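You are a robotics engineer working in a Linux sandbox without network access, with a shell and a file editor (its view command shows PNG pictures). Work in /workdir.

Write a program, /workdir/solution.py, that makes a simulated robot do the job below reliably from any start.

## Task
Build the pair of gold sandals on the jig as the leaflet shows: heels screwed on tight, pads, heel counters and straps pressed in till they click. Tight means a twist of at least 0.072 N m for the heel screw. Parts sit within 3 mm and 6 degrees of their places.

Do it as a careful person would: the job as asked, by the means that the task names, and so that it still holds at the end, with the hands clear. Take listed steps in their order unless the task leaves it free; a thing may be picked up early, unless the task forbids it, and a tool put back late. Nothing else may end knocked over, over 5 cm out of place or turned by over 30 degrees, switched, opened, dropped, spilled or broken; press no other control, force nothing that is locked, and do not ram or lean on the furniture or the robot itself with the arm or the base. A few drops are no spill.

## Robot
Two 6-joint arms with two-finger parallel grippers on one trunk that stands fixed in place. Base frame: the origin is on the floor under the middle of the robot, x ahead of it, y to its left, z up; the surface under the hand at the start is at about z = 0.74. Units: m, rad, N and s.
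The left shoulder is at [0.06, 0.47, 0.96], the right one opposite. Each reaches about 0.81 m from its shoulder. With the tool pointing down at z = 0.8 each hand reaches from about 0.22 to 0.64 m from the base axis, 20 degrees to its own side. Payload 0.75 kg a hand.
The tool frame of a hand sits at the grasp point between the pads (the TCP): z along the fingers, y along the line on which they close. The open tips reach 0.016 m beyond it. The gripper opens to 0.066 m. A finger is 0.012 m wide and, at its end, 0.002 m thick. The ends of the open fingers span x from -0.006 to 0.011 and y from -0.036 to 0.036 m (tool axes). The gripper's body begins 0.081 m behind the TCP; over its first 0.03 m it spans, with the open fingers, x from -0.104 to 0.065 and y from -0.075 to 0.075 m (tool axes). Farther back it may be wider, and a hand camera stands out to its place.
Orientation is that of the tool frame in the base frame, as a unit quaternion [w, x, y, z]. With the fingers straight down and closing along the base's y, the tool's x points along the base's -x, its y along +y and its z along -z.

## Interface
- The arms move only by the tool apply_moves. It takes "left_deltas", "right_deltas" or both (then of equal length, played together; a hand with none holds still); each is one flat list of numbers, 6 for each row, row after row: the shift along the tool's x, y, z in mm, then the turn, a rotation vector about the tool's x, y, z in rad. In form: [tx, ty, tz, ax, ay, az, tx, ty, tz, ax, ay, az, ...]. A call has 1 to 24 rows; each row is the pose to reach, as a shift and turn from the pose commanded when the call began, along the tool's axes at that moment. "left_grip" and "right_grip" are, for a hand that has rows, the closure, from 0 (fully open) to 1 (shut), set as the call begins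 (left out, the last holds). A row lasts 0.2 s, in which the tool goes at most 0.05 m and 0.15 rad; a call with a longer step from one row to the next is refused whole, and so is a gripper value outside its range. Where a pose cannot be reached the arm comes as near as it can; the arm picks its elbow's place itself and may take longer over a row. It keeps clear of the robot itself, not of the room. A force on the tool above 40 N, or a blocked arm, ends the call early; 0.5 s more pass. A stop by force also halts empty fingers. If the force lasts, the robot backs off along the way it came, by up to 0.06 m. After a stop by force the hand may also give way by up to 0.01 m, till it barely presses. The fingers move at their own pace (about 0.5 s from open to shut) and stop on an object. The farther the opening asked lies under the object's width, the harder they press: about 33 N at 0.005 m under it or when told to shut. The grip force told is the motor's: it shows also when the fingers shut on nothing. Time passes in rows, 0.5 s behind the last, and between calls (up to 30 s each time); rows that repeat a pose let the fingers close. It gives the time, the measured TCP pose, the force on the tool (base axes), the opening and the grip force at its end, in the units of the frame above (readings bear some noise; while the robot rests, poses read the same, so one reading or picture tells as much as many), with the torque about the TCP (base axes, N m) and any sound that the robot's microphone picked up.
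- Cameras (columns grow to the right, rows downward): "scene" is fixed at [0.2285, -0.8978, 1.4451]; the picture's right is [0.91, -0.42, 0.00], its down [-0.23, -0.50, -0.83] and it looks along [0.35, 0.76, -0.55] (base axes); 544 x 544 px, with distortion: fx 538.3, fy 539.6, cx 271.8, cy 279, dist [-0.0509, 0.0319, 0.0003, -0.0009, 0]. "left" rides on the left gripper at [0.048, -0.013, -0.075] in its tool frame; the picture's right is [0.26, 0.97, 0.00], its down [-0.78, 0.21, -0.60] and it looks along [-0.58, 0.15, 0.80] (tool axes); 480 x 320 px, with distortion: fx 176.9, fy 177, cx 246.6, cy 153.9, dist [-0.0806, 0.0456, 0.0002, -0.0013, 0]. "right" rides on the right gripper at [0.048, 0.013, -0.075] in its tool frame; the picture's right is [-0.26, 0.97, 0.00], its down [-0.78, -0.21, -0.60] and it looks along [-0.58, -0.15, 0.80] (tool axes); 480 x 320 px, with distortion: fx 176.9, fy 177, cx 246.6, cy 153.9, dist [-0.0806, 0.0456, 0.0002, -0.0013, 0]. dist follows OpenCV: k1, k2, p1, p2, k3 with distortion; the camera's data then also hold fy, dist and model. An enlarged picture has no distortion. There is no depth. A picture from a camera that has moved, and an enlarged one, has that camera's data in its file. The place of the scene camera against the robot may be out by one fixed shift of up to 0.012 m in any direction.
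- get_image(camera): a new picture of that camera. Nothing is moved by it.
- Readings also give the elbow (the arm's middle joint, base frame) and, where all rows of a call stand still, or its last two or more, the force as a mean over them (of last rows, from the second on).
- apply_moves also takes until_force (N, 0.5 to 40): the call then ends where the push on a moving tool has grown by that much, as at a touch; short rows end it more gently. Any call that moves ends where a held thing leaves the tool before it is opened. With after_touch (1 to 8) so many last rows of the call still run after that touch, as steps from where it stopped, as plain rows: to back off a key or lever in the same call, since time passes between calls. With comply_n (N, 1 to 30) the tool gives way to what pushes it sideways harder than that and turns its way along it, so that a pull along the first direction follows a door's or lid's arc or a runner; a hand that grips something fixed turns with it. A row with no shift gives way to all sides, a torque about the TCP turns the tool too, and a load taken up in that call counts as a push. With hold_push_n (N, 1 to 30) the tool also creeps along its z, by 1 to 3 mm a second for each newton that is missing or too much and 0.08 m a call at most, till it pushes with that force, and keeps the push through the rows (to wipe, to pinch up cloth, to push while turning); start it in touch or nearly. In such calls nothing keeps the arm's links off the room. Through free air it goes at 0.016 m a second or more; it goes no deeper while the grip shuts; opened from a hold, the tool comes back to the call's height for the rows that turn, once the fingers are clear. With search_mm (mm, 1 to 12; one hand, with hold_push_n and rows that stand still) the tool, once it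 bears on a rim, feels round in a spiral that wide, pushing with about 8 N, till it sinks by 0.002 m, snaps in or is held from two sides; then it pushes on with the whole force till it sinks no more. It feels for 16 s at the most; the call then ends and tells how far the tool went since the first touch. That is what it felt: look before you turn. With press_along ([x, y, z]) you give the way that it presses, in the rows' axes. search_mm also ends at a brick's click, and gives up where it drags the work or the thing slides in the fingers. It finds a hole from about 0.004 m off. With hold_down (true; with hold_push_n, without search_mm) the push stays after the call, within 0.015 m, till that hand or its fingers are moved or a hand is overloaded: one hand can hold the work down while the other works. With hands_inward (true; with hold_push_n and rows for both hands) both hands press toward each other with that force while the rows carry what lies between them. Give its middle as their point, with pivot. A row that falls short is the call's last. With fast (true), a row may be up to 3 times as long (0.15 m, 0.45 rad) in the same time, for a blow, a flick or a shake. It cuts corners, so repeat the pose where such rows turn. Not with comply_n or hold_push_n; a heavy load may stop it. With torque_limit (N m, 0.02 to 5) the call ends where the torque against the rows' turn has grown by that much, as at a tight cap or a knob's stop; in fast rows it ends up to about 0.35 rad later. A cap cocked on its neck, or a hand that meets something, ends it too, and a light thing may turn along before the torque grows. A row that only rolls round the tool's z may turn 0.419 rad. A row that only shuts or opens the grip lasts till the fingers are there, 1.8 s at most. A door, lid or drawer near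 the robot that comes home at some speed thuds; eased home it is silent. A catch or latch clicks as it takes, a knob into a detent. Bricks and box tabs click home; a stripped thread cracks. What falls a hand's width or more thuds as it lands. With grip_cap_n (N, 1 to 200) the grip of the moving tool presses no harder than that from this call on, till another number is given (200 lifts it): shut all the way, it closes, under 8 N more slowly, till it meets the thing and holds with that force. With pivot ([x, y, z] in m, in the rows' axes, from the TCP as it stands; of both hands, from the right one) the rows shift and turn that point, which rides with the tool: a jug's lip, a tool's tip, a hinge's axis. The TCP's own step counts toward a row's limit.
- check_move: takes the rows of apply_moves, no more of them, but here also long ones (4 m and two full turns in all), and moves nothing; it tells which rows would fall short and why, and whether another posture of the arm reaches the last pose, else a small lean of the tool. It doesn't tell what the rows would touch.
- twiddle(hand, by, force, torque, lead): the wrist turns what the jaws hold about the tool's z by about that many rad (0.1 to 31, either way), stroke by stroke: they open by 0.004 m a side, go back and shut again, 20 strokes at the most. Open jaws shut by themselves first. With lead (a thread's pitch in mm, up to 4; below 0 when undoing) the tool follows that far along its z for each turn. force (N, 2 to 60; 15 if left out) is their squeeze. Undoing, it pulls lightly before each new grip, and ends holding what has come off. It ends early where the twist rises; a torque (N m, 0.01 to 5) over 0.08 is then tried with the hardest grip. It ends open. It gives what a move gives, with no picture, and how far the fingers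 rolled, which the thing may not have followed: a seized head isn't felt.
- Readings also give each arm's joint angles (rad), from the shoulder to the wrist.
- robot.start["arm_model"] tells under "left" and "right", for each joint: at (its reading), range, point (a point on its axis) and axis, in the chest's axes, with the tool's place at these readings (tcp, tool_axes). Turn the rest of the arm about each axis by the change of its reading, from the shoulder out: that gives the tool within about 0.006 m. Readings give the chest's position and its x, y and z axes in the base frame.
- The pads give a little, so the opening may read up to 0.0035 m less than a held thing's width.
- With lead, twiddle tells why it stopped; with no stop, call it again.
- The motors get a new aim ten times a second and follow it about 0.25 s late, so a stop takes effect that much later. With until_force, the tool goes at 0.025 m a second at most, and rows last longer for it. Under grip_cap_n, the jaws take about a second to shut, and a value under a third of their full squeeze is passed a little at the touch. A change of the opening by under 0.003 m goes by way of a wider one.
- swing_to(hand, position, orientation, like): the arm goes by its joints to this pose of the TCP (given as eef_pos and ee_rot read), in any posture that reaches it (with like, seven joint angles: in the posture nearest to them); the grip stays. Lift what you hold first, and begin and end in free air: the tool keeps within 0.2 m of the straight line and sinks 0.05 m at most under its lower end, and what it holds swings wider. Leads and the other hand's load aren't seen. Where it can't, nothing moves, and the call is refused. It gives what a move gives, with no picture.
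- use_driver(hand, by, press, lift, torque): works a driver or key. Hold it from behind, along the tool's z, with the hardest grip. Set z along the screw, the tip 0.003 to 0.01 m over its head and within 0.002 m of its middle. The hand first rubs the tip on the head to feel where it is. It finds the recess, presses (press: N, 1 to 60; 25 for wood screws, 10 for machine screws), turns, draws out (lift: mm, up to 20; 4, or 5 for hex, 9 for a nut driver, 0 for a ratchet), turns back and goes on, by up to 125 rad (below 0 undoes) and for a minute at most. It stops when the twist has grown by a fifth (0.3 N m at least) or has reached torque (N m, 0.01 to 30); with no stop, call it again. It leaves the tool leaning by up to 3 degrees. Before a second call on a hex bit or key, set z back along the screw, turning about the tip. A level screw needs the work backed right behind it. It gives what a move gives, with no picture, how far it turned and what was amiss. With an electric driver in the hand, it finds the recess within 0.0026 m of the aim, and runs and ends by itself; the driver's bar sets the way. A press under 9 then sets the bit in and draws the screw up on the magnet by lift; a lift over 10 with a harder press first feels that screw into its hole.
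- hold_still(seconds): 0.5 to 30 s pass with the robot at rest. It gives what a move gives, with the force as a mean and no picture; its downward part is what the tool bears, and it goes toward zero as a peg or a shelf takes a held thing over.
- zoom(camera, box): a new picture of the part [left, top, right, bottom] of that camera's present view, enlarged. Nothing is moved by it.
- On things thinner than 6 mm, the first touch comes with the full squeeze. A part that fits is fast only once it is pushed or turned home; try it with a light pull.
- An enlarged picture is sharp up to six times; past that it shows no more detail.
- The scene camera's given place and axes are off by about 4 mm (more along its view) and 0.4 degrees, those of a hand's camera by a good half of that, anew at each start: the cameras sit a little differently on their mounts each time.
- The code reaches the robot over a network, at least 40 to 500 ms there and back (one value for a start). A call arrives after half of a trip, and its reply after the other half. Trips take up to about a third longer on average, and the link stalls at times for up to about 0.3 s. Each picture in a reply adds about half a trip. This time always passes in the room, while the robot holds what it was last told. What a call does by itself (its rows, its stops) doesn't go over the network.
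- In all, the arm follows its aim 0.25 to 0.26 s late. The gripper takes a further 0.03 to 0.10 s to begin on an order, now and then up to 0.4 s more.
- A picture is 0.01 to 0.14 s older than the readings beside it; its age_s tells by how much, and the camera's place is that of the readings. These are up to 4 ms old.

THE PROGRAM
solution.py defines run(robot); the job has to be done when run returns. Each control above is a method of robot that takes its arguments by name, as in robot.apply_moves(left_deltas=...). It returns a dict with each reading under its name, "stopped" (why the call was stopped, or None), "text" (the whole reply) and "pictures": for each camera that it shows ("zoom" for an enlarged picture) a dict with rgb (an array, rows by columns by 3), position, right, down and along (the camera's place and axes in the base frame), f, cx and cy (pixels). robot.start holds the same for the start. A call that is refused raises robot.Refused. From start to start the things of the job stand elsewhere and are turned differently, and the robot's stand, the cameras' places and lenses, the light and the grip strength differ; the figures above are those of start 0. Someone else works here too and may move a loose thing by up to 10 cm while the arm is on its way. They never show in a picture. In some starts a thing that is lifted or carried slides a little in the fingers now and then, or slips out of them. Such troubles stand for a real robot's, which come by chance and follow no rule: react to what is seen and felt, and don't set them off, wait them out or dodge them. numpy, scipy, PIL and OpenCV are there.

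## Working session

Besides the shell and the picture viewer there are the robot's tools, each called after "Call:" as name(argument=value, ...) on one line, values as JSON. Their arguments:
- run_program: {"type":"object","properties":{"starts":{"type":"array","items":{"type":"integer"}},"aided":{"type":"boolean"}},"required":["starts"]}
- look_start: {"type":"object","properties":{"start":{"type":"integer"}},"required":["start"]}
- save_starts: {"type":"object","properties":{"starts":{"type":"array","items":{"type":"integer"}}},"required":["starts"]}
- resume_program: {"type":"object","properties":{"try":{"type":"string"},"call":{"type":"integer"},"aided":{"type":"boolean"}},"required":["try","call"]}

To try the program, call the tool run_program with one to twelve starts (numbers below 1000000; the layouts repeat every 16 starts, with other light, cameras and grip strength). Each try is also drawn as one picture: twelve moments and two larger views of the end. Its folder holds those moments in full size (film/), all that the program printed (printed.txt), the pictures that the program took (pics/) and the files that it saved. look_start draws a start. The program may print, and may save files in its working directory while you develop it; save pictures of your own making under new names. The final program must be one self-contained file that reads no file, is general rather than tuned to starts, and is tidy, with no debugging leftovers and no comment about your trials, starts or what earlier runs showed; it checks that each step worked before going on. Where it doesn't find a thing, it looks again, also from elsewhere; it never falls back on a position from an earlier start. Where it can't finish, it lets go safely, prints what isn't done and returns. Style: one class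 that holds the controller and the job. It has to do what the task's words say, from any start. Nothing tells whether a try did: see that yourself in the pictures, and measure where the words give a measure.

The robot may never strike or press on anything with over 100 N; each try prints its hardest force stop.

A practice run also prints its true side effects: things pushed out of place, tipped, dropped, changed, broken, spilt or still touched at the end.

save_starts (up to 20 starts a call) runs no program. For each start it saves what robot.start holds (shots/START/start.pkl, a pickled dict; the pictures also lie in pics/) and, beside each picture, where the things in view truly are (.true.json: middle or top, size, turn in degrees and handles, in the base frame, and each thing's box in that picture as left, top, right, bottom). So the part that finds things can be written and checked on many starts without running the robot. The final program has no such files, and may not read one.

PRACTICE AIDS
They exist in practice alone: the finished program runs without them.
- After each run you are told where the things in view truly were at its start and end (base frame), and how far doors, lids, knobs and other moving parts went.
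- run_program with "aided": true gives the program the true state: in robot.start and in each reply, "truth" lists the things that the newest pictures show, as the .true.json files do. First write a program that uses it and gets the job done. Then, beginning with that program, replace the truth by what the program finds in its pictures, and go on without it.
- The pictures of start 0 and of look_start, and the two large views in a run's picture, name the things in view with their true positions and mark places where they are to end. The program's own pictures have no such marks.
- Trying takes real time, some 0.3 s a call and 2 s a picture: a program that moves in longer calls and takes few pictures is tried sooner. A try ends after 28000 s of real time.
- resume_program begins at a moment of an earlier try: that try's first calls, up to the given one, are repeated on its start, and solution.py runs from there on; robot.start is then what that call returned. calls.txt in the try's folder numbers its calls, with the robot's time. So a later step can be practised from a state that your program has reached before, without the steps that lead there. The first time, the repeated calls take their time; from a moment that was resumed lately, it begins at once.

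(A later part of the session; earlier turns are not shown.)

```bash
cd /workdir; cat src/m_handle.py
```

```text
    # ------------------------------------------------------------ handling

    def attach(self, arm, part):
        tool = tool_at(arm, arm.joints)
        part.local, part.parent, arm.held = inv(tool) @ world(part), node(tool), part

    def detach(self, arm):
        part, arm.held = arm.held, None
        part.local, part.parent = world(part), None

    def close_in(self, arm, part, grasp):
        """Bring the open fingers to their place on a part, after a last look at where it is."""
        tool, giver = world(part) @ grasp.tool[0], self.holder(part)
        arm.opening = grasp.opening[0]
        self.approach(arm, tool @ pose(-0.045 * EZ), tool, arm.opening)
        if self.measure(self.glance([arm], part), part, (1.5, 1.5) if giver else ((1.5, 1.5, 0.4), 1.5)) < SEEN:
            part.in_doubt = True
            raise RuntimeError("the %s is not where it was" % part.kind.name)
        tool = world(part) @ grasp.tool[0]
        self.glide(arm, tool @ pose(-0.02 * EZ))
        self.settle(arm, tool @ pose(-0.016 * EZ), (1.5, 1.5), tries=2)
        return tool

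    def pinch_part(self, arm, part, grasp):
        """Shut the fingers on a part, and see that they hold something of its width."""
        part.missed.append(grasp.tool[0])
        tool = self.close_in(arm, part, grasp)
        self.glide(arm, shifted(tool, MM * EZ), 0.004)
        self.settle(arm, tool, (0.8, 0.7))
        self.grip(arm, 0)
        if max(0.8 * MM, 0.5 * grasp.width[0] - 2 * MM) < arm.gap < grasp.width[0] + 4 * MM:
            part.missed.pop()
            return
        part.in_doubt = True
        self.grip(arm, arm.opening)
        self.back_off(arm)
        raise RuntimeError("the fingers missed the " + part.kind.name)

    def measure_in_hand(self, arm):
        """Find out how a part sits in the fingers, with the other camera too if need be."""
        part = arm.held
        views = self.glance([arm], part)
        if self.measure(views, part, (1.5, 6), reaches=(24, 14, 8, 4)) < RECOGNISED:
            point = middle_of(part)
            views += self.inspect(point, 1.2 * part.shape.radius + 0.015, 2, part,
                                  [unit(views[0].camera.local[:3, 3] - point)])
            if self.measure(views, part, (4, 15), reaches=(24, 14, 8, 4)) < RECOGNISED:
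                found = recognise(views, self.bodies(part), [part.kind], point)
                if found.share < SEEN:
                    self.put_down(arm)
                    raise RuntimeError("the %s sits askew in the fingers" % part.kind.name)
                part.local = inv(part.parent.local) @ found.local
        part.in_doubt = False

    def pick(self, arm, part, grasp):
        self.pinch_part(arm, part, grasp)
        self.attach(arm, part)
        tool = tool_at(arm, arm.joints)
        self.glide(arm, shifted(tool, 0.012 * EZ), 0.003)
        self.follow(arm, [self.raised(arm, arm.joints, tool[2, 3] + rise) for rise in (0.025, 0.045)], 0.012)
        self.measure_in_hand(arm)

    def hand_over(self, taker, part, grasp, frame):
        giver = self.other(taker)
        self.approach(giver, frame @ inv(part.local), frame @ inv(part.local))
        self.measure_in_hand(giver)
        self.pinch_part(taker, part, grasp)
        self.detach(giver)
        self.attach(taker, part)
        self.grip(giver, giver.opening)
        self.back_off(giver, 0.055)
        self.park(giver)
        self.measure_in_hand(taker)

    def put_down(self, arm):
        """Set what the arm holds on a free spot of the board, as upright as can be."""
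        part, grasp, side = arm.held, self.present_grasp(arm), SIDE[arm.hand]
        turns = np.vstack([[pose(turn=EZ * angle) for angle in around(12)], ALL_TURNS])
        frames = np.array([shifted(turn, (x, side * y, (MAT_TOP - 1) * MM - lowest(carried(turn, part.shape.balls))))
                           for x in (-0.12, -0.02, 0.04, 0.1) for y in (0.16, 0.21, 0.34) for turn in turns])
        cost = strain(arm, frames @ grasp.tool[0]) - frames[:, 2, 2]
        for k in np.argsort(cost)[:min(400, np.sum(cost < np.inf))]:
            balls = carried(shifted(frames[k], 6 * MM * EZ), part.shape.balls)
            if (room(balls, self.bodies(part), 0.01) > 4 * MM
                    and room(balls, self.bodies(part, self.table, self.board), 0.02) > 0.012
                    and effort(arm, grasp, frames[k][None], self.bodies(part)).min() < np.inf):
                tool = frames[k] @ grasp.tool[0]
                self.approach(arm, shifted(tool, 0.04 * EZ), tool)
                self.glide(arm, tool, 0.006)
                self.detach(arm)
                part.in_doubt = True
                self.grip(arm, arm.opening)
                self.back_off(arm)
                return
        raise RuntimeError("no room to put the %s down" % part.kind.name)

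    def fetch(self, part, goal):
        """Get a part into a hand that can put it in. Gives that arm."""
        for _ in range(6):
            arm = self.holder(part)
            if arm is not None and self.goal_costs(arm, part, self.present_grasp(arm), goal)[0][0] < PASS_COST + 2:
                return arm
            run = self.plan(part, goal)[1]
            if arm is None and run:
                self.pick(run[0][0], part, run[0][1])
            elif len(run) > 1:
                self.hand_over(run[1][0], part, *run[1][1:])
            elif run:
                return arm
            else:
                break
        part.in_doubt = True
        if self.holder(part) is not None:
            self.put_down(self.holder(part))
        raise RuntimeError("no way to bring the %s to its place" % part.kind.name)

    # ------------------------------------------------------------ fitting

    def marks(self, step, side):
        """The things against which the part of a step is lined up."""
        return [self.jig] + ([] if step == "heel" else [self.shoes[side]["heel" if step == "sole" else "sole"]])

    def gauge(self, arms, part, step, side, doubt=(3, 6)):
        """Measure a part against its shoe. Gives its seat, turned as the part is."""
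        lead, radius = apply(world(part), part.kind.lead), min(part.shape.radius + 0.012, 0.05)
        views = [self.snap(arm, lead + 0.25 * radius * EZ, radius) for arm in arms]
        if step == "sole":
            views += self.glance(arms, part)
        if self.measure(views, part, doubt, self.marks(step, side)) < SEEN:
            part.in_doubt = True
            raise RuntimeError("the %s is not seen where it should be" % part.kind.name)
        return self.nearest_seat(part, step, side)

    def nearest_seat(self, part, step, side):
        seat = min(self.seat(step, side) @ part.kind.turns, key=lambda frame: apart(frame, world(part))[1])
        return seat @ pose(turn=rotvec(inv(seat) @ world(part)) * EZ * (len(part.kind.turns) > 2))

    def insert(self, arm, part, step, side):
        """Put a held part into its place and let go of it there."""
        kind, above = part.kind, (part.kind.entry + 9 * MM) * EZ
        seat = self.goal_costs(arm, part, self.present_grasp(arm), self.seat(step, side))[1][0]
        self.approach(arm, shifted(seat, above + 0.025 * EZ) @ inv(part.local), seat @ inv(part.local))
        self.measure_in_hand(arm)
        self.glide(arm, shifted(seat, above + 3 * MM * EZ) @ inv(part.local))
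        spots = kind.lead + np.outer((0, 1, -1), min(kind.shape.radius / 2, 0.02) * EY)
        arms = self.watch(arm, apply(seat, np.vstack([spots + kind.entry * EZ, spots + above])), part)
        for aside in ((0, 0), (0, 0), (0.7, 0), (-0.35, 0.6), (-0.35, -0.6)):
            for _ in range(3):
                seat = self.gauge(arms, part, step, side)
                wrong = offset(world(part) @ pose(kind.lead), shifted(seat, above) @ pose(kind.lead))
                if np.hypot(*wrong[:2]) < 2.5 * MM and wrong[2] > -3 * MM and np.linalg.norm(wrong[3:]) < 2 * DEG:
                    break
                self.glide(arm, shifted(seat, above) @ inv(part.local), 0.004)
            tool = shifted(seat, np.r_[aside, 0] * MM) @ inv(part.local)
            height = self.creep(arm, tool, apply(part.local, kind.lead), kind.entry, kind.proud + 0.2 * MM)
            if part.fast or height < max(kind.entry - 2.5 * MM, 3 * MM) - kind.proud / 6:
                break
            self.glide(arm, shifted(tool_at(arm, arm.joints), above - height * EZ), 0.004)
        else:
            part.missed.append(inv(part.local))
            self.put_down(arm)
            raise RuntimeError("the %s does not go in" % kind.name)
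        if part.fast or step in CLICKING and central(self.present_grasp(arm), kind.lead)[0]:
            self.bear_down(arm, part)
        self.detach(arm)
        self.shoes[side][step] = part
        self.grip(arm, arm.opening)
        self.back_off(arm)
        self.check(arms, step, side)

    def bear_down(self, arm, part):
        """Press on a part harder and harder till it clicks. A light push stays, for letting go."""
        start = tool_at(arm, arm.joints)
        for force in (2, 5, 8, 11, 14, 17, 20):
            if not part.fast and apart(tool_at(arm, arm.joints), start)[0] < 5 * MM:
                self.push(arm, force, apply(world(part), part.kind.lead))
        self.push(arm, 3.5, apply(world(part), part.kind.lead))

    def check(self, arms, step, side):
        """See that a part has clicked or at least sits in its place; if not, it counts as loose again."""
        if step in CLICKING and self.shoes[side][step].fast:
            self.shoes[side][step].local = self.nearest_seat(self.shoes[side][step], step, side)
            return
        part = self.shoes[side].pop(step)
        seat = self.gauge(arms, part, step, side, (1.5, 3))
        wrong = offset(world(part), seat)
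        aside, height, lean, turn = FITS[step]
        if (np.hypot(*wrong[:2]) > aside * MM or abs(wrong[2]) > height * MM
                or np.hypot(*wrong[3:5]) > lean * DEG or abs(wrong[5]) > turn * DEG):
            raise RuntimeError("the %s does not sit right" % part.kind.name)
        self.shoes[side][step], part.fast = part, step in ("heel", "sole")

    def press(self, step, side):
        """Press a part that stands in its holes till it clicks."""
        part = self.shoes[side][step]
        ways = part.kind.presses
        own = ways.cost + sum(1.0 * alike(ways, tool) for tool in part.missed)
        costs = np.array([own + effort(arm, ways, world(part)[None], self.bodies(part))[0] for arm in self.arms.values()])
        if costs.min() == np.inf:
            raise RuntimeError("no way to press the " + step)
        hand, k = np.unravel_index(costs.argmin(), costs.shape)
        arm, way = self.arms[HANDS[hand]], ways[[k]]
        part.missed.append(way.tool[0])
        if way.width[0] > 0:
            self.pinch_part(arm, part, way)
        else:
            tool = world(part) @ way.tool[0]
            self.approach(arm, shifted(tool, 0.03 * EZ), tool, 2 * MM)
            self.glide(arm, shifted(tool, 7 * MM * EZ))
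            self.creep(arm, tool, TIP, 0, -3 * MM)
        self.bear_down(arm, part)
        self.grip(arm, max(way.opening[0], 2 * MM))
        self.back_off(arm)
        self.check(self.watch(arm, middle_of(part)[None], part), step, side)
        if not part.fast:
            raise RuntimeError("the %s has not clicked in" % step)

    def over_screw(self, screw):
        """The arm that stands best on a screw, upright but not stretched, and the axes of its tool there."""
        best = (np.inf,)
        for lean, arm in itertools.product(np.arange(15), self.free_arms(middle_of(screw))):
            outward = unit((middle_of(screw) - arm.base[:3, 3]) * (1, 1, 0))
            axes = rot(np.cross(outward, EZ) * lean * DEG) @ facing(-EZ, np.cross(EZ, outward))
            joints = joints_for(arm, np.array([pose(middle_of(screw) + rise * EZ, axes) @ pose(-SPINDLE)
                                               for rise in (0, 0.02)]))
            cost = (lean / 5) ** 2 + (max(0.95 - joints[0, 2], 0) / 0.2) ** 2
            if hasattr(self, "forced"): cost = abs(lean - self.forced)  # DEV
            if leeway(joints).min() > 0.02 and cost < best[0]:
                best = (cost, arm, axes)
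        if best[0] == np.inf:
            raise RuntimeError("the screw is out of reach")
        return best[1:]

    def find_head(self, arms, side):
        """Measure where a screw's head is now. Gives a close picture of its top."""
        screw = self.shoes[side]["screw"]
        screw.local[2, 3] = self.seat("screw", side)[2, 3] + max(RUN_DOWN - screw.turned, 0) * THREAD
        views = [self.snap(arm, world(screw)[:3, 3], 0.03) for arm in arms]
        self.measure(views, screw, ((1.2, 1.2, 0.3), 0.5), self.marks("screw", side))
        close = self.snap(arms[0], world(screw)[:3, 3])
        close.camera = views[0].camera
        return head_patch(close, screw)

    def on_screw(self, arm, axes, side, height):
        """The tool's pose with its tips so high over a screw's seat, and its last joint as it is."""
        place = np.r_[world(self.shoes[side]["screw"])[:2, 3], self.seat("screw", side)[2, 3] + height]
        joints = np.r_[joints_for(arm, pose(place, axes) @ pose(-SPINDLE))[:5], arm.joints[5]]
        return pose(place, tool_at(arm, joints)[:3, :3]) @ pose(-SPINDLE)

    def take_head(self, arm, axes, side):
        """Set the fingertips on the sole round a screw's head and shut them. Tells whether they hold it.

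        They keep the sole pressed down, lest the thread drag the heel round under it.
        """
        self.settle(arm, self.on_screw(arm, axes, side, OVER_HEAD), (2, 2.5), SPINDLE, 2)
        tool = self.on_screw(arm, axes, side, 0)
        self.creep(arm, tool, SPINDLE, 2 * MM, -4 * MM)
        across, along, _ = self.miss(arm, tool, SPINDLE)[:3] * (1, 1, 0) @ tool[:3, :3]
        print("      off %.1f %.1f" % (across / MM, along / MM))  # DEV
        if abs(across) > 2 * MM or abs(along) > 3 * MM:
            return False
        centred = arm.joints + small_move(arm, self.miss(arm, tool, SPINDLE) * (1, 1, 0, 0, 0, 0), SPINDLE)
        self.follow(arm, [centred], 0.004, force=8, point=apply(tool, SPINDLE))
        self.grip(arm, 0)
        self.follow(arm, [centred], 0.004, force=13, point=apply(tool, SPINDLE))
        return 6 * MM < arm.gap < 11 * MM

    def stroke(self, arm, axes, side):
        """Turn a screw on, near its end only by an eighth of a turn. Gives how far the fingers turned."""
        screw, by = self.shoes[side]["screw"], 0.0
        if self.take_head(arm, axes, side):
            start = rolled(arm)
            # The robot ends the move if the head slips out of the fingers.
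            with contextlib.suppress(RuntimeError):
                self.roll(arm, np.clip(RUN_DOWN + 2 - screw.turned, SHORT_STROKE, LONG_STROKE))
            by = rolled(arm) - start
        screw.turned += by
        print("      %.1f %.3f %.1f" % (screw.turned, arm.twist, arm.gap / MM), self.near("screw", screw), self.near("heel", screw)[1:])  # DEV
        self.follow(arm, [arm.joints], 0.004, arm.opening)
        self.glide(arm, self.on_screw(arm, axes, side, OVER_HEAD), 0.004)
        if not arm.aim_known:
            self.swing(arm, arm.joints)
        self.roll(arm, STROKE_START - rolled(arm))
        return by

    def tighten(self, side):
        """Run a screw down with the fingers, till its cross has twice stayed behind their hardest grip.

        The twist at which they slip lies well over the one asked for.
        """
        screw = self.shoes[side]["screw"]
        arm, axes = self.over_screw(screw)
        over = pose(world(screw)[:3, 3], axes) @ pose(-SPINDLE)
        arm.spinning, arm.opening = True, 0.018
        self.approach(arm, shifted(over, 0.016 * EZ), over, arm.opening)
        self.roll(arm, STROKE_START - rolled(arm))
        self.settle(arm, self.on_screw(arm, axes, side, OVER_HEAD), (2, 2.5), SPINDLE, 2)
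        arms = self.watch(arm, self.seat("screw", side)[:3, 3] + np.outer((2, 5, 8), MM * EZ), screw)
        head, slips = self.find_head(arms, side), 0
        for _ in range(22):
            by = self.stroke(arm, axes, side)
            before, head = head, self.find_head(arms, side)
            slips += abs(by - SHORT_STROKE) < 0.2 and unturned(before, head)
            if slips == 2 or screw.turned > RUN_DOWN + 9:
                break
        self.back_off(arm, 0.025)
        arm.spinning = False
        seat = self.gauge(arms, screw, "screw", side, ((1.5, 1.5, 3), 1))
        proud = world(screw)[2, 3] - seat[2, 3]
        if slips < 2 or proud > 1.3 * MM:
            screw.turned = RUN_DOWN - proud / THREAD
            raise RuntimeError("the screw does not get tight")
        screw.local, screw.fast = seat, True

    # ------------------------------------------------------------ the job

    def undone(self):
        """The steps that are left, in the leaflet's order, each with the shoes that need it."""
        left = [(step, [side for side, shoe in self.shoes.items() if step not in shoe or not shoe[step].fast])
                for step in STEPS]
        return [(step, sides) for step, sides in left if sides]

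    def get_ready(self):
        """Free the hands after a mishap, and make sure of whatever is in doubt."""
        for arm in self.arms.values():
            if arm.held is not None and arm.gap < 0.8 * MM:
                part = arm.held
                self.detach(arm)
                middle = middle_of(part)
                part.local, part.in_doubt = shifted(part.local, (ground(middle) + 0.012 - middle[2]) * EZ), True
        for arm in sorted(self.arms.values(), key=lambda arm: arm.held is not None):
            arm.spinning = False
            if arm.held is None and self.clearance(arm, arm_balls(arm, arm.joints), 0.02)[:2].min() < 0.008:
                self.grip(arm, arm.opening)
                self.back_off(arm)
            if not arm.aim_known:
                tool = tool_at(arm, arm.joints)
                self.follow(arm, [self.raised(arm, arm.joints, tool[2, 3] + rise) for rise in (0.015, 0.04)], 0.006)
                self.swing(arm, arm.joints)
        for part in [part for part in self.parts if part.in_doubt]:
            if self.holder(part) is None:
                self.find_again(part)
            else:
                self.measure_in_hand(self.holder(part))
        if self.missing():
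            self.search_bench()

    def advance(self):
        """Do the next thing that the leaflet asks for."""
        step, sides = self.undone()[0]
        begun = [side for side in sides if step in self.shoes[side]]
        if not begun:
            side, part = self.choose(step, sides)
            self.insert(self.fetch(part, self.seat(step, side)), part, step, side)
        elif step == "screw":
            self.tighten(begun[0])
        else:
            self.press(step, begun[0])

    def start_up(self):
        self.find_board()
        for arm in self.arms.values():
            self.survey(arm)
        for arm in self.arms.values():
            self.swing(arm, arm.joints)

    def build(self):
        self.start_up()
        mishaps = dict.fromkeys(STEPS, 0)
        while self.undone():
            try:
                self.get_ready()
                self.advance()
            except (RuntimeError, self.robot.Refused) as trouble:
                print("Mishap:", trouble)
                self.mishap()  # DEV
                mishaps[self.undone()[0][0]] += 1
                if max(mishaps.values()) > PATIENCE:
                    raise

    def run(self):
        try:
            self.build()
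        except (RuntimeError, self.robot.Refused) as trouble:
            print("Giving up:", trouble)
        for arm in self.arms.values():
            if arm.held is not None:
                self.put_down(arm)
            self.park(arm)
        for step, sides in self.undone():
            print("Not done: %s of the %s sandal" % (step, " and the ".join(sides)))


def run(robot):
    Cobbler(robot).run()
```

```bash
cd /workdir; cat src/f_plan.py src/e_arm.py
```

```text
from c_models import *  # DEV
from e_arm import *  # DEV


# ---------------------------------------------------------------- room to move

TIP = np.array([3.0, 0, 16.2]) * MM


def finger_balls():
    balls, z = [], 15.0
    while z > -75:
        x0, x1, inner, outer = (np.interp(-z, -FINGER[:, 0], column) for column in FINGER.T[1:])
        radius = (outer - inner) / 2
        across = np.linspace(x0 + 0.8 * radius, x1 - 0.8 * radius, round((x1 - x0) / radius / 1.5))
        balls += [(x, inner + radius, z, radius) for x in across]
        z -= 1.3 * radius
    return np.array(balls) * MM


FINGER_BALLS = finger_balls()
PALM_BALLS = MM * np.array([(0, y, -106, 27) for y in (-50, -17, 17, 50)]
                           + [(-45, 0, -106, 27), (-80, 0, -106, 28), (54, 13, -87, 20), (54, -13, -87, 20),
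                              (0, 0, -140, 42), (0, 0, -175, 42), (0, 0, -205, 45)])
SHUT_BALLS = np.vstack([FINGER_BALLS, FINGER_BALLS * (1, -1, 1, 1), PALM_BALLS])
SPARSE = np.flatnonzero((np.arange(len(SHUT_BALLS)) % 2 == 0) | (SHUT_BALLS[:, 3] > 8 * MM))
PARTING = np.outer(np.repeat([0.5, -0.5, 0], [len(FINGER_BALLS)] * 2 + [len(PALM_BALLS)]), (0, 1, 0, 0))


def hand_balls(gap):
    """Balls (x, y, z, radius) that fill the gripper at an opening, or at each of many, in tool axes."""
    return SHUT_BALLS + np.multiply.outer(gap, PARTING)


def carried(frames, balls):
    """Balls moved into one frame or into each of many."""
    centres = balls[..., :3] @ np.swapaxes(frames[..., :3, :3], -1, -2) + frames[..., None, :3, 3]
    return np.concatenate([centres, np.broadcast_to(balls[..., 3:], centres.shape[:-1] + (1,))], -1)


def link_balls(arm, joints):
    """Balls that fill the arm from the shoulder to the wrist."""
    points = apply(shifted(arm.base, arm.bias[12:]), chain(arm.hand, joints + arm.bias[:6])[2])
    return level(np.vstack([np.linspace(points[0], points[2], 5), np.linspace(points[2], points[3], 8)]), 0.045)


def arm_balls(arm, joints):
    """Balls that fill the gripper, what that holds and the arm."""
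    balls = hand_balls(arm.gap)
    if arm.held is not None:
        balls = np.vstack([balls, carried(arm.held.local, arm.held.shape.balls)])
    if arm.spinning:
        balls = np.vstack([balls] + [carried(pose(turn=EZ * angle), PALM_BALLS[5:6]) for angle in around(12)])
    return np.vstack([carried(tool_at(arm, joints), balls), link_balls(arm, joints)])


def lowest(balls):
    return (balls[..., 2] - balls[..., 3]).min(-1)


def off_trunk(arm, balls):
    """The spare room between the robot's trunk and the gripper, which is the first of these balls."""
    return (balls[..., 0] - balls[..., 3])[..., :len(SHUT_BALLS)].min(-1) - arm.base[0, 3] - 0.115


def skinned(shape):
    """The shape with points on its skin, so that distances to it are exact."""
    shape.tree = cKDTree(scatter(shape, int(shape.area.sum() / MM ** 2))[0])
    shape.boxes = np.array([(shape.points.min(0), shape.points.max(0))])
    shape.balls = level(scatter(shape, int(shape.area.sum() / (9 * MM) ** 2) + 10)[0], 2 * MM)
    return shape


def room(balls, bodies, enough):
    """The least distance from each set of balls to the bodies, up to what is enough."""
    flat = balls.reshape(-1, 4)
    least = np.full(len(flat), enough)
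    for body in bodies if len(flat) else ():
        centres, boxes = apply(inv(world(body)), flat[:, :3]).T, body.shape.boxes[..., None]
        whole = np.maximum(boxes[:, 0].min(0) - centres, centres - boxes[:, 1].max(0))
        near = np.flatnonzero(whole.max(0) - flat[:, 3] < least)
        centres = centres[:, near]
        if body.shape.tree is not None:
            distance = body.shape.tree.query(centres.T, eps=0.03)[0]
        else:
            beyond = np.maximum(boxes[:, 0] - centres, centres - boxes[:, 1])
            distance = (np.linalg.norm(np.maximum(beyond, 0), axis=1) + np.minimum(beyond.max(1), 0)).min(0)
        least[near] = np.minimum(least[near], distance - flat[near, 3])
    return least.reshape(balls.shape[:-1]).min(-1, initial=enough)


def between(balls, others, smallest=4 * MM):
    """The least distance from each set of balls to some other balls."""
    others = others[others[:, 3] > smallest]
    square = (np.sum(balls[..., :3] ** 2, -1)[..., None] + np.sum(others[:, :3] ** 2, 1)
              - 2 * balls[..., :3] @ others[:, :3].T)
    return (np.sqrt(np.abs(square)) - others[:, 3] - balls[..., 3:]).min((-1, -2))


# ---------------------------------------------------------------- ways to hold the parts

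def around(count):
    return np.arange(count) * 2 * math.pi / count


def heading(angle):
    return np.array([math.cos(angle), math.sin(angle), 0])


def facing(z, y):
    """Axes with the given z, and y as near to the given one as can be."""
    x = unit(np.cross(y, z))
    return np.stack([x, np.cross(z, x), np.broadcast_to(z, x.shape)], -1)


def attitudes(fold):
    """Turns spread evenly over all that a part can have."""
    k = np.arange(36) + 0.5
    height, angle = 1 - k / 18, k * 2.399963
    axes = facing(np.c_[np.sqrt(1 - height ** 2)[:, None] * np.c_[np.cos(angle), np.sin(angle)], height], EY + 0.01 * EX)
    return np.vstack([axes @ rot(EZ * roll / fold) for roll in around(max(8 // fold, 1))])


ALL_TURNS = np.array([pose(turn=turn) for turn in attitudes(1)])
HAND_TO_HAND = 8 * MM
PASS_COST = 2.0


def pinch(middle, line, width, opening, past, cost=0.0, aside=(0,)):
    """Fingers closing along a line on a spot of a part (mm). They reach past the spot by so much,
    which may lie aside of their middle."""
    return [Record(middle=np.array(middle) * MM, line=line, width=width * MM, cost=cost + 0.2 * abs(shift),
                   opening=min(opening * MM, WIDEST), spot=TIP + np.array([shift, 0, -past]) * MM)
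            for shift in aside]


def skewed(middle, line, axis, width, depth, spare, past, cost, angles):
    """Pinches across a width that are turned about an axis, so that they hold by its corners."""
    found = []
    for angle in sorted({sign * a * DEG for a in angles for sign in (1, -1)}):
        span = width * math.cos(angle) + depth * abs(math.sin(angle))
        found += pinch(middle, rot(axis * angle) @ line, span, span + spare, past, cost + 2 * abs(angle))
    return found


def pinches(kind, side=1):
    """All the ways in which a kind of part can be pinched."""
    found = []
    if kind == "heel":
        for angle, (z, radius, cost) in itertools.product(around(16)[:8], ((39, 23.4, 0), (15, 18.4, 0.3))):
            width = radius * (1 + math.cos(max(0.558 - min(angle, math.pi - angle), 0)))
            found += pinch(z * EZ - heading(angle) * (radius - width / 2) * np.sign(math.cos(angle)),
                           heading(angle), width, width + 20, 6, cost + 0.4 * abs(math.cos(angle)))
    elif kind == "sole":
        edges, under = sole_profile()
        for x, turn, cost in ((67, 0.03, 0), (45, 0.1, 1), (25, 0, 1.5)):
            found += skewed((x, side * edges(x).mean(), under(x) + 4), heading(90 * DEG + side * turn), EZ,
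                            np.ptp(edges(x)), 30, 20, 8, cost, (0, 10, 20))
    elif kind == "screw":
        for angle in around(24)[:12]:
            found += pinch(2 * EZ, heading(angle), 9, 22, 3) + pinch(2 * EZ, heading(angle), 9, 17, 2, 0.2, (-2.7, 2.7))
        for angle in around(8)[:4]:
            found += pinch(-11 * EZ, heading(angle), 4.8, 14, 3, 0.5)
    elif kind == "pad":
        for angle in around(24)[:12]:
            found += pinch(3.2 * EZ, heading(angle), 29, 42, 2) + pinch(3.2 * EZ, heading(angle), 29, 42, 1.5, 0, (-4, 4))
    elif kind == "counter":
        found += pinch((-1, 0, 16), EY, 53.6, 66, 5)
        for angle in (-0.2, 0.2):
            found += pinch((-1, 0, 14), heading(90 * DEG + angle), 54.2, 66, 5, 0.3)
        for along, below in itertools.product((-0.9, -0.7, -0.5, -0.25, 0, 0.25, 0.5, 0.7, 0.9), (False, True)):
            up = abs(7 / counter_wall(along, 1.0)[2] - (not below))
            point = counter_wall(along, up)
            normal = unit(np.cross(counter_wall(along + 0.01, up) - point, counter_wall(along, up + 0.01) - point))
            found += pinch(point - 1.7 * normal, normal, 3.6, 15, 4, 0.7)
    else:
        if kind == "bow":
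            found += skewed(8 * EZ, EY, EZ, 56.4, 9, 20, 4, 0, (0, 10))
            found += pinch(9 * EZ, EY, 56.4, 66, 1, 0, (-3.5, 3.5))
            found += skewed(28.1 * EZ, EZ, EY, 13, 2, 9, 2, 0.6, (0, 15))
        along = [-0.85, -0.75, -0.66, 0.66, 0.75, 0.85] if kind == "bow" else [-0.8, -0.65, -0.5, -0.25, 0, 0.25, 0.5, 0.65, 0.8]
        thick = 5 if kind == "bow" else 4
        for point, normal, half in zip(*arch(kind, np.array(along))):
            found += pinch(point - thick / 2 * normal, normal, thick, 15, 4, 0.5)
            for edge in (half - 2, 2 - half):
                found += pinch(point - thick / 2 * normal + edge * EX, normal, thick, 11.5, 2, 0.9)
            found += skewed(point - 1.6 * normal, EX, np.cross(normal, EX), 2 * half, 3.2, 14, 4,
                            abs(point[1]) / 50, (0, 16, 26, 36) if abs(point[1]) > 24 else (0,))
    return found


def holds(tools, widths, openings, costs):
    """A set of grasps: tool poses in the part's axes."""
    return np.rec.fromarrays([tools, widths, openings, costs], dtype=[
        ("tool", float, (4, 4)), ("width", float), ("opening", float), ("cost", float)])


def hands_on(grasps, gaps, back=0.0):
    """The gripper's balls for each grasp, in the part's axes."""
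    return carried(grasps.tool @ pose(-back * EZ), hand_balls(gaps))


def grasps_for(shape, ways):
    """All grasps of a part that its own shape leaves room for."""
    part, found = [node(np.eye(4), shape=shape)], []
    for way in ways:
        first = unit(np.cross(way.line, EZ if abs(way.line[2]) < 0.9 else EY))
        axes = [facing(rot(way.line * angle) @ first, sign * way.line) for angle in around(32) for sign in (1, -1)]
        grasps = holds([pose(way.middle - turn @ way.spot, turn) for turn in axes],
                       *np.outer((way.width, way.opening, way.cost), np.ones(len(axes))))
        grasps = grasps[room(hands_on(grasps, grasps.width + 2 * MM), part, MM) > 0.2 * MM]
        for back in (0, 0.01, 0.02, 0.035):
            grasps = grasps[room(hands_on(grasps, grasps.opening, back), part, 2 * MM) > 1.5 * MM]
        found.append(grasps)
    return np.concatenate(found).view(np.recarray)


def central(grasps, lead):
    """Which grasps hold a part over the middle of what goes into the shoe."""
    return np.linalg.norm((grasps.tool @ np.r_[TIP - 4 * MM * EZ, 1])[:, :2] - lead[:2], axis=1) < 10 * MM


def pokes(top):
    """Grasps that put the shut fingertips on the top of a part, so many mm over its origin."""
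    turns = [rot(EZ * angle) @ DOWN @ rot(EY * lean * DEG) for angle in around(16) for lean in range(-56, 57, 8)]
    tools = [pose(top * MM * EZ - turn @ (TIP - np.clip(30 * turn[2, 0], -5, 5) * MM * EX), turn) for turn in turns]
    return holds(tools, *np.zeros((2, len(tools))), [0.2 + 1.5 * abs(turn[1, 2]) for turn in turns])


def strain(arm, tools, beyond=0.0):
    """A cost for holding the tool at these poses; infinite where the arm can't."""
    joints = joints_for(arm, tools)
    spare, stretch = leeway(joints), np.maximum(STEADY_ELBOW - joints[..., 2], 0)
    lean = np.arccos(np.clip(-tools[..., 2, 2], -1, 1))
    return np.where(spare > -beyond, 0.8 * lean ** 2 + 12 * np.maximum(0.3 - spare, 0) ** 2 + 4 * stretch ** 2, np.inf)


def effort(arm, grasps, frames, bodies, lenient=False):
    """For each pose of a part and each grasp, the cost of having the hand on it there.

    If lenient, the joints may use up their margins and the fingers may brush other things.
    """
    tools = frames[:, None] @ grasps.tool
    cost = np.max([strain(arm, way, 0.03 * lenient)
                   for way in (tools, tools @ pose(-0.04 * EZ), pose(0.02 * EZ) @ tools)], 0)
    cost += 0.08 * np.abs(joints_for(arm, tools)[..., 5])
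    for row, frame in zip(cost, frames):
        able = np.flatnonzero(row < np.inf)
        for some in np.array_split(able, len(able) // 200 + 1):
            balls = [carried(frame, hands_on(grasps[some], grasps.opening[some], back)) for back in (0, 0.015, 0.04)]
            clear = np.min([room(b + (0, 0, 0, 0.15) * b, bodies, 6 * MM) for b in balls], 0)
            row[some] += np.where(clear > (-1.2 if lenient else 0.4) * MM, 1.5 * (1 - clear / (6 * MM)) ** 2, np.inf)
            row[some[off_trunk(arm, np.array(balls)).min(0) < 0]] = np.inf
    return cost


def assorted(grasps, cost, count, within=0.35):
    """The numbers of the cheapest grasps that are unlike each other."""
    cost, found = cost.copy(), []
    while len(found) < count and cost.min() < np.inf:
        found.append(np.argmin(cost))
        cost[alike(grasps, grasps.tool[found[-1]], within)] = np.inf
    return found


def alike(grasps, tool, within=0.35):
    return (np.abs(grasps.tool - tool) * (1, 1, 1, 25)).max((1, 2)) < within


def jostling(given, grasps, cost):
    """Costs of grasps, raised by how near each comes to a hand that holds the part already."""
    cost = np.where(grasps.tool[:, :3, 2] @ given.tool[0, :3, 2] < 0.5, cost, np.inf)
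    able = np.flatnonzero(cost < np.inf)
    there = (hands_on(given, given.opening)[0, SPARSE] * (1, 1, 1, 1.3)).astype(np.float32)
    for some in np.array_split(able, len(able) // 100 + 1):
        balls = hands_on(grasps[some], grasps.opening[some])[:, SPARSE] * (1, 1, 1, 1.3)
        clear = between(balls.astype(np.float32), there, 0) / HAND_TO_HAND
        cost[some] += np.where(clear > 1, 2 * np.maximum(1 - clear / 3, 0), np.inf)
    return cost


def meeting(giver, given, taker, taken, bodies):
    """The best pose of a part for passing it from one hand's grasp to the other's, and its cost."""
    middle = (giver.base[1, 3] + taker.base[1, 3]) / 2
    places = np.array(list(itertools.product((-0.08, 0.02), middle + np.linspace(-0.18, 0.18, 5), (0.14, 0.19))))
    frames = np.tile(ALL_TURNS, (len(places), 1, 1))
    frames[:, :3, 3] = np.repeat(places, len(ALL_TURNS), 0)
    cost = 3 * frames[:, 2, 3] + 0.25 * (np.abs(frames[:, 1, 3]) < 0.14)
    for arm, grasp in ((giver, given), (taker, taken)):
        for back in (0, 0.05):
            cost = cost + 0.15 * strain(arm, frames @ grasp.tool[0] @ pose(-back * EZ))
            frames, cost = frames[cost < np.inf], cost[cost < np.inf]
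        spare = off_trunk(arm, carried(frames @ grasp.tool[0] @ pose(-0.055 * EZ), PALM_BALLS))
        frames, cost = frames[spare > 0], cost[spare > 0]
    hands = np.vstack([hands_on(grasp, grasp.opening)[0] for grasp in (given, taken)])
    for k in np.argsort(cost)[:20]:
        balls = carried(frames[k], hands)
        links = [link_balls(arm, joints_for(arm, frames[k] @ grasp.tool[0]))
                 for arm, grasp in ((giver, given), (taker, taken))]
        if lowest(balls) > 0.06 and between(*links) > 0.04 and room(balls, bodies, 0.02) > 0.01:
            return cost[k], frames[k]
    return np.inf, None
from a_geom import *  # DEV


# ---------------------------------------------------------------- arms

UPPER_ARM = np.array([0.05955, 0.0, 0.3])
FOREARM, WRIST = 0.3, 0.1997
TOOL_AXES = np.array([[0.0, 0, 1], [0, 1, 0], [-1, 0, 0]])
DOWN = np.diag([-1.0, 1, -1])
JOINT_LOW = np.array([-1.4, -0.9, 0.4, -2.6, 0.22, -2.95])
JOINT_HIGH = np.array([1.5, 1.21, 2.75, 2.6, 2.05, 2.95])
# With the elbow straighter than this, the hand jumps about by millimetres as it moves.
STEADY_ELBOW = 1.05
STIFFNESS = np.array([43.0, 265, 227, 10.4, 37, 10.4])
FINEST_STEP = np.array([0.8, 0.6, 1.0, 2, 1.8, 3]) * 1e-3


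def chain(hand, joints):
    """The tool's pose from the shoulder, with each joint's axis and a point on it."""
    sign = -SIDE[hand]
    steps = ((EZ * sign, 0, np.zeros(3)), (EY, 0, UPPER_ARM), (EY, -math.pi / 2, EX * FOREARM),
             (EX * sign, 0, np.zeros(3)), (EY, 0, np.zeros(3)), (EX * sign, 0, EX * WRIST))
    turn, point, axes, points = np.eye(3), np.zeros(3), [], []
    for angle, (axis, zero, link) in zip(joints, steps):
        axes.append(turn @ axis)
        points.append(point)
        turn = turn @ rot(axis * (angle + zero))
        point = point + turn @ link
    return pose(point, turn @ TOOL_AXES), np.array(axes), np.array(points)


def forward(hand, joints):
    return chain(hand, joints)[0]


def jacobian(hand, joints):
    tool, axes, points = chain(hand, joints)
    return np.vstack([np.cross(axes, tool[:3, 3] - points).T, axes.T])


def inverse(hand, tools):
    """Joint angles (elbow up, wrist bent down) for tool poses given from the shoulder."""
    sign, upper = -SIDE[hand], np.linalg.norm(UPPER_ARM)
    x, y, z = np.moveaxis(tools[..., :3, 3] - tools[..., :3, 2] * WRIST, -1, 0)
    swing, reach = np.arctan2(y, x), np.sqrt(x * x + y * y + z * z)
    rise = np.arcsin(z / reach)
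    shoulder = np.arccos(np.clip((upper ** 2 + reach ** 2 - FOREARM ** 2) / (2 * upper * reach), -1, 1))
    pitch = np.arcsin(np.clip(upper * np.sin(shoulder) / FOREARM, -1, 1)) - rise
    lift = math.atan2(UPPER_ARM[2], UPPER_ARM[0]) - rise - shoulder
    ahead = np.stack([np.cos(swing) * np.cos(pitch), np.sin(swing) * np.cos(pitch), -np.sin(pitch)], -1)
    aside = np.stack([-np.sin(swing), np.cos(swing), 0 * swing], -1)
    rest = np.stack([ahead, aside, np.cross(ahead, aside)], -2) @ tools[..., :3, :3] @ TOOL_AXES.T
    return np.stack([sign * swing, lift, pitch - lift + math.pi / 2,
                     sign * np.arctan2(rest[..., 1, 0], -rest[..., 2, 0]),
                     np.arccos(np.clip(rest[..., 0, 0], -1, 1)),
                     sign * np.arctan2(rest[..., 0, 1], rest[..., 0, 2])], -1)


def leeway(joints):
    """How far the joints are from the nearest end of their useful range (rad)."""
    return np.minimum(joints - JOINT_LOW, JOINT_HIGH - joints).min(-1)


def lag(hand, joints):
    """How far a command must lie from the joints: the sag, and the friction either way."""
    tool, axes, points = chain(hand, joints)
    masses = ((0.8, 0.3 * points[1] + 0.7 * points[2], 2), (0.75, 0.35 * points[2] + 0.65 * points[3], 3),
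              (0.75, apply(tool, (-0.02, 0, -0.11)), 6))
    load = np.zeros(6)
    for mass, centre, count in masses:
        load[:count] += np.sum(axes * np.cross(centre - points, -9.81 * mass * EZ), 1)[:count]
    sag = -load * (0, 3.4, 1.8, 0, 6.0, 0)
    friction = np.array([2.2, 7, 7.5, 2.3, 2.8, 3.5]) + np.abs(load) * (0, 2.1, 0, 0, 0, 0)
    return sag * 1e-3, friction * 1e-3


MOUNTS = {"left": pose((0.048, -0.013, -0.075), (-0.5443, -0.4189, 1.2644)),
          "right": pose((0.048, 0.013, -0.075), (-0.4485, -0.5834, 1.759))}
# What the readings may be out by: six joint zeros, the camera on its mount, the shoulder's place.
BIAS_SPREAD = np.r_[0.03, 0.01, 0.01, 0.06, 0.06, 0.06, [0.002] * 3, [0.004] * 3, [0.015] * 3]
WIDEST = 0.066


def read_joints(hand, reply):
    """Joint angles from a reply, sharpened with its finer reading of the tool's pose."""
    w, x, y, z = reply[hand + "_ee_rot"]
    tool = pose(reply[hand + "_eef_pos"] - shoulder_of(hand), Rotation.from_quat([x, y, z, w]).as_matrix())
    joints = np.delete(reply[hand + "_joint angles"], 2)
    weight = np.array([8.0, 8, 8, 1, 1, 1])
    rows = jacobian(hand, joints) * weight[:, None]
    wrong = offset(tool, forward(hand, joints)) * weight
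    return joints + np.linalg.solve(rows.T @ rows + np.eye(6), rows.T @ wrong)


def shoulder_of(hand):
    return np.array([0.06, 0.47 * SIDE[hand], 0.96])


def tool_at(arm, joints):
    """Where the tool truly is, in the world, at these readings."""
    return shifted(arm.base, arm.bias[12:]) @ forward(arm.hand, joints + arm.bias[:6])


def joints_for(arm, tools):
    """The readings at which the tool truly has these world poses."""
    return inverse(arm.hand, inv(shifted(arm.base, arm.bias[12:])) @ tools) - arm.bias[:6]


def small_move(arm, step, point):
    """The change of the joints for a small step of a point of the tool; a stretched arm leans instead."""
    rows = jacobian(arm.hand, arm.joints + arm.bias[:6])
    rows = np.vstack([arm.base[:3, :3] @ rows[:3], arm.base[:3, :3] @ rows[3:]])
    rows[:3] -= skew(tool_at(arm, arm.joints)[:3, :3] @ point) @ rows[3:]
    pull = rows.T * np.repeat([0.2 * MM, 0.2 * DEG], 3) ** -2
    return np.linalg.solve(pull @ rows + np.eye(6) / 0.012 ** 2, pull @ step)


def leaning(arm, joints, force, point):
    """How far the joints are to be led for the tool to put a force on a point."""
    lever = point - tool_at(arm, joints)[:3, 3]
    wrench = (np.array([force, np.cross(lever, force)]) @ arm.base[:3, :3]).ravel()
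    return jacobian(arm.hand, joints + arm.bias[:6]).T @ wrench / STIFFNESS


def mount_of(arm):
    return nudged(MOUNTS[arm.hand], arm.bias[6:12])


def calibrate(arm):
    """Fit the arm's biases to all the camera poses that pictures have given so far."""
    for _ in range(6 if len(arm.sightings) < 10 else 2):
        normal, right = np.diag(BIAS_SPREAD ** -2), -arm.bias / BIAS_SPREAD ** 2
        base = shifted(arm.base, arm.bias[12:])
        for joints, seen, information in arm.sightings:
            tool, axes, points = chain(arm.hand, joints + arm.bias[:6])
            tool, axes = base @ tool, axes @ base[:3, :3].T
            camera = tool @ mount_of(arm)
            rows = np.zeros((6, 15))
            rows[:3, :6], rows[3:, :6] = np.cross(axes, camera[:3, 3] - apply(base, points)).T, axes.T
            rows[:3, 6:9] = rows[3:, 9:12] = tool[:3, :3]
            rows[:3, 12:] = np.eye(3)
            wrong = offset(seen, camera)
            pull = rows.T @ information / math.sqrt(1 + wrong @ information @ wrong / 12)
            normal, right = normal + pull @ rows, right + pull @ wrong
        arm.bias = arm.bias + np.linalg.solve(normal, right)
```

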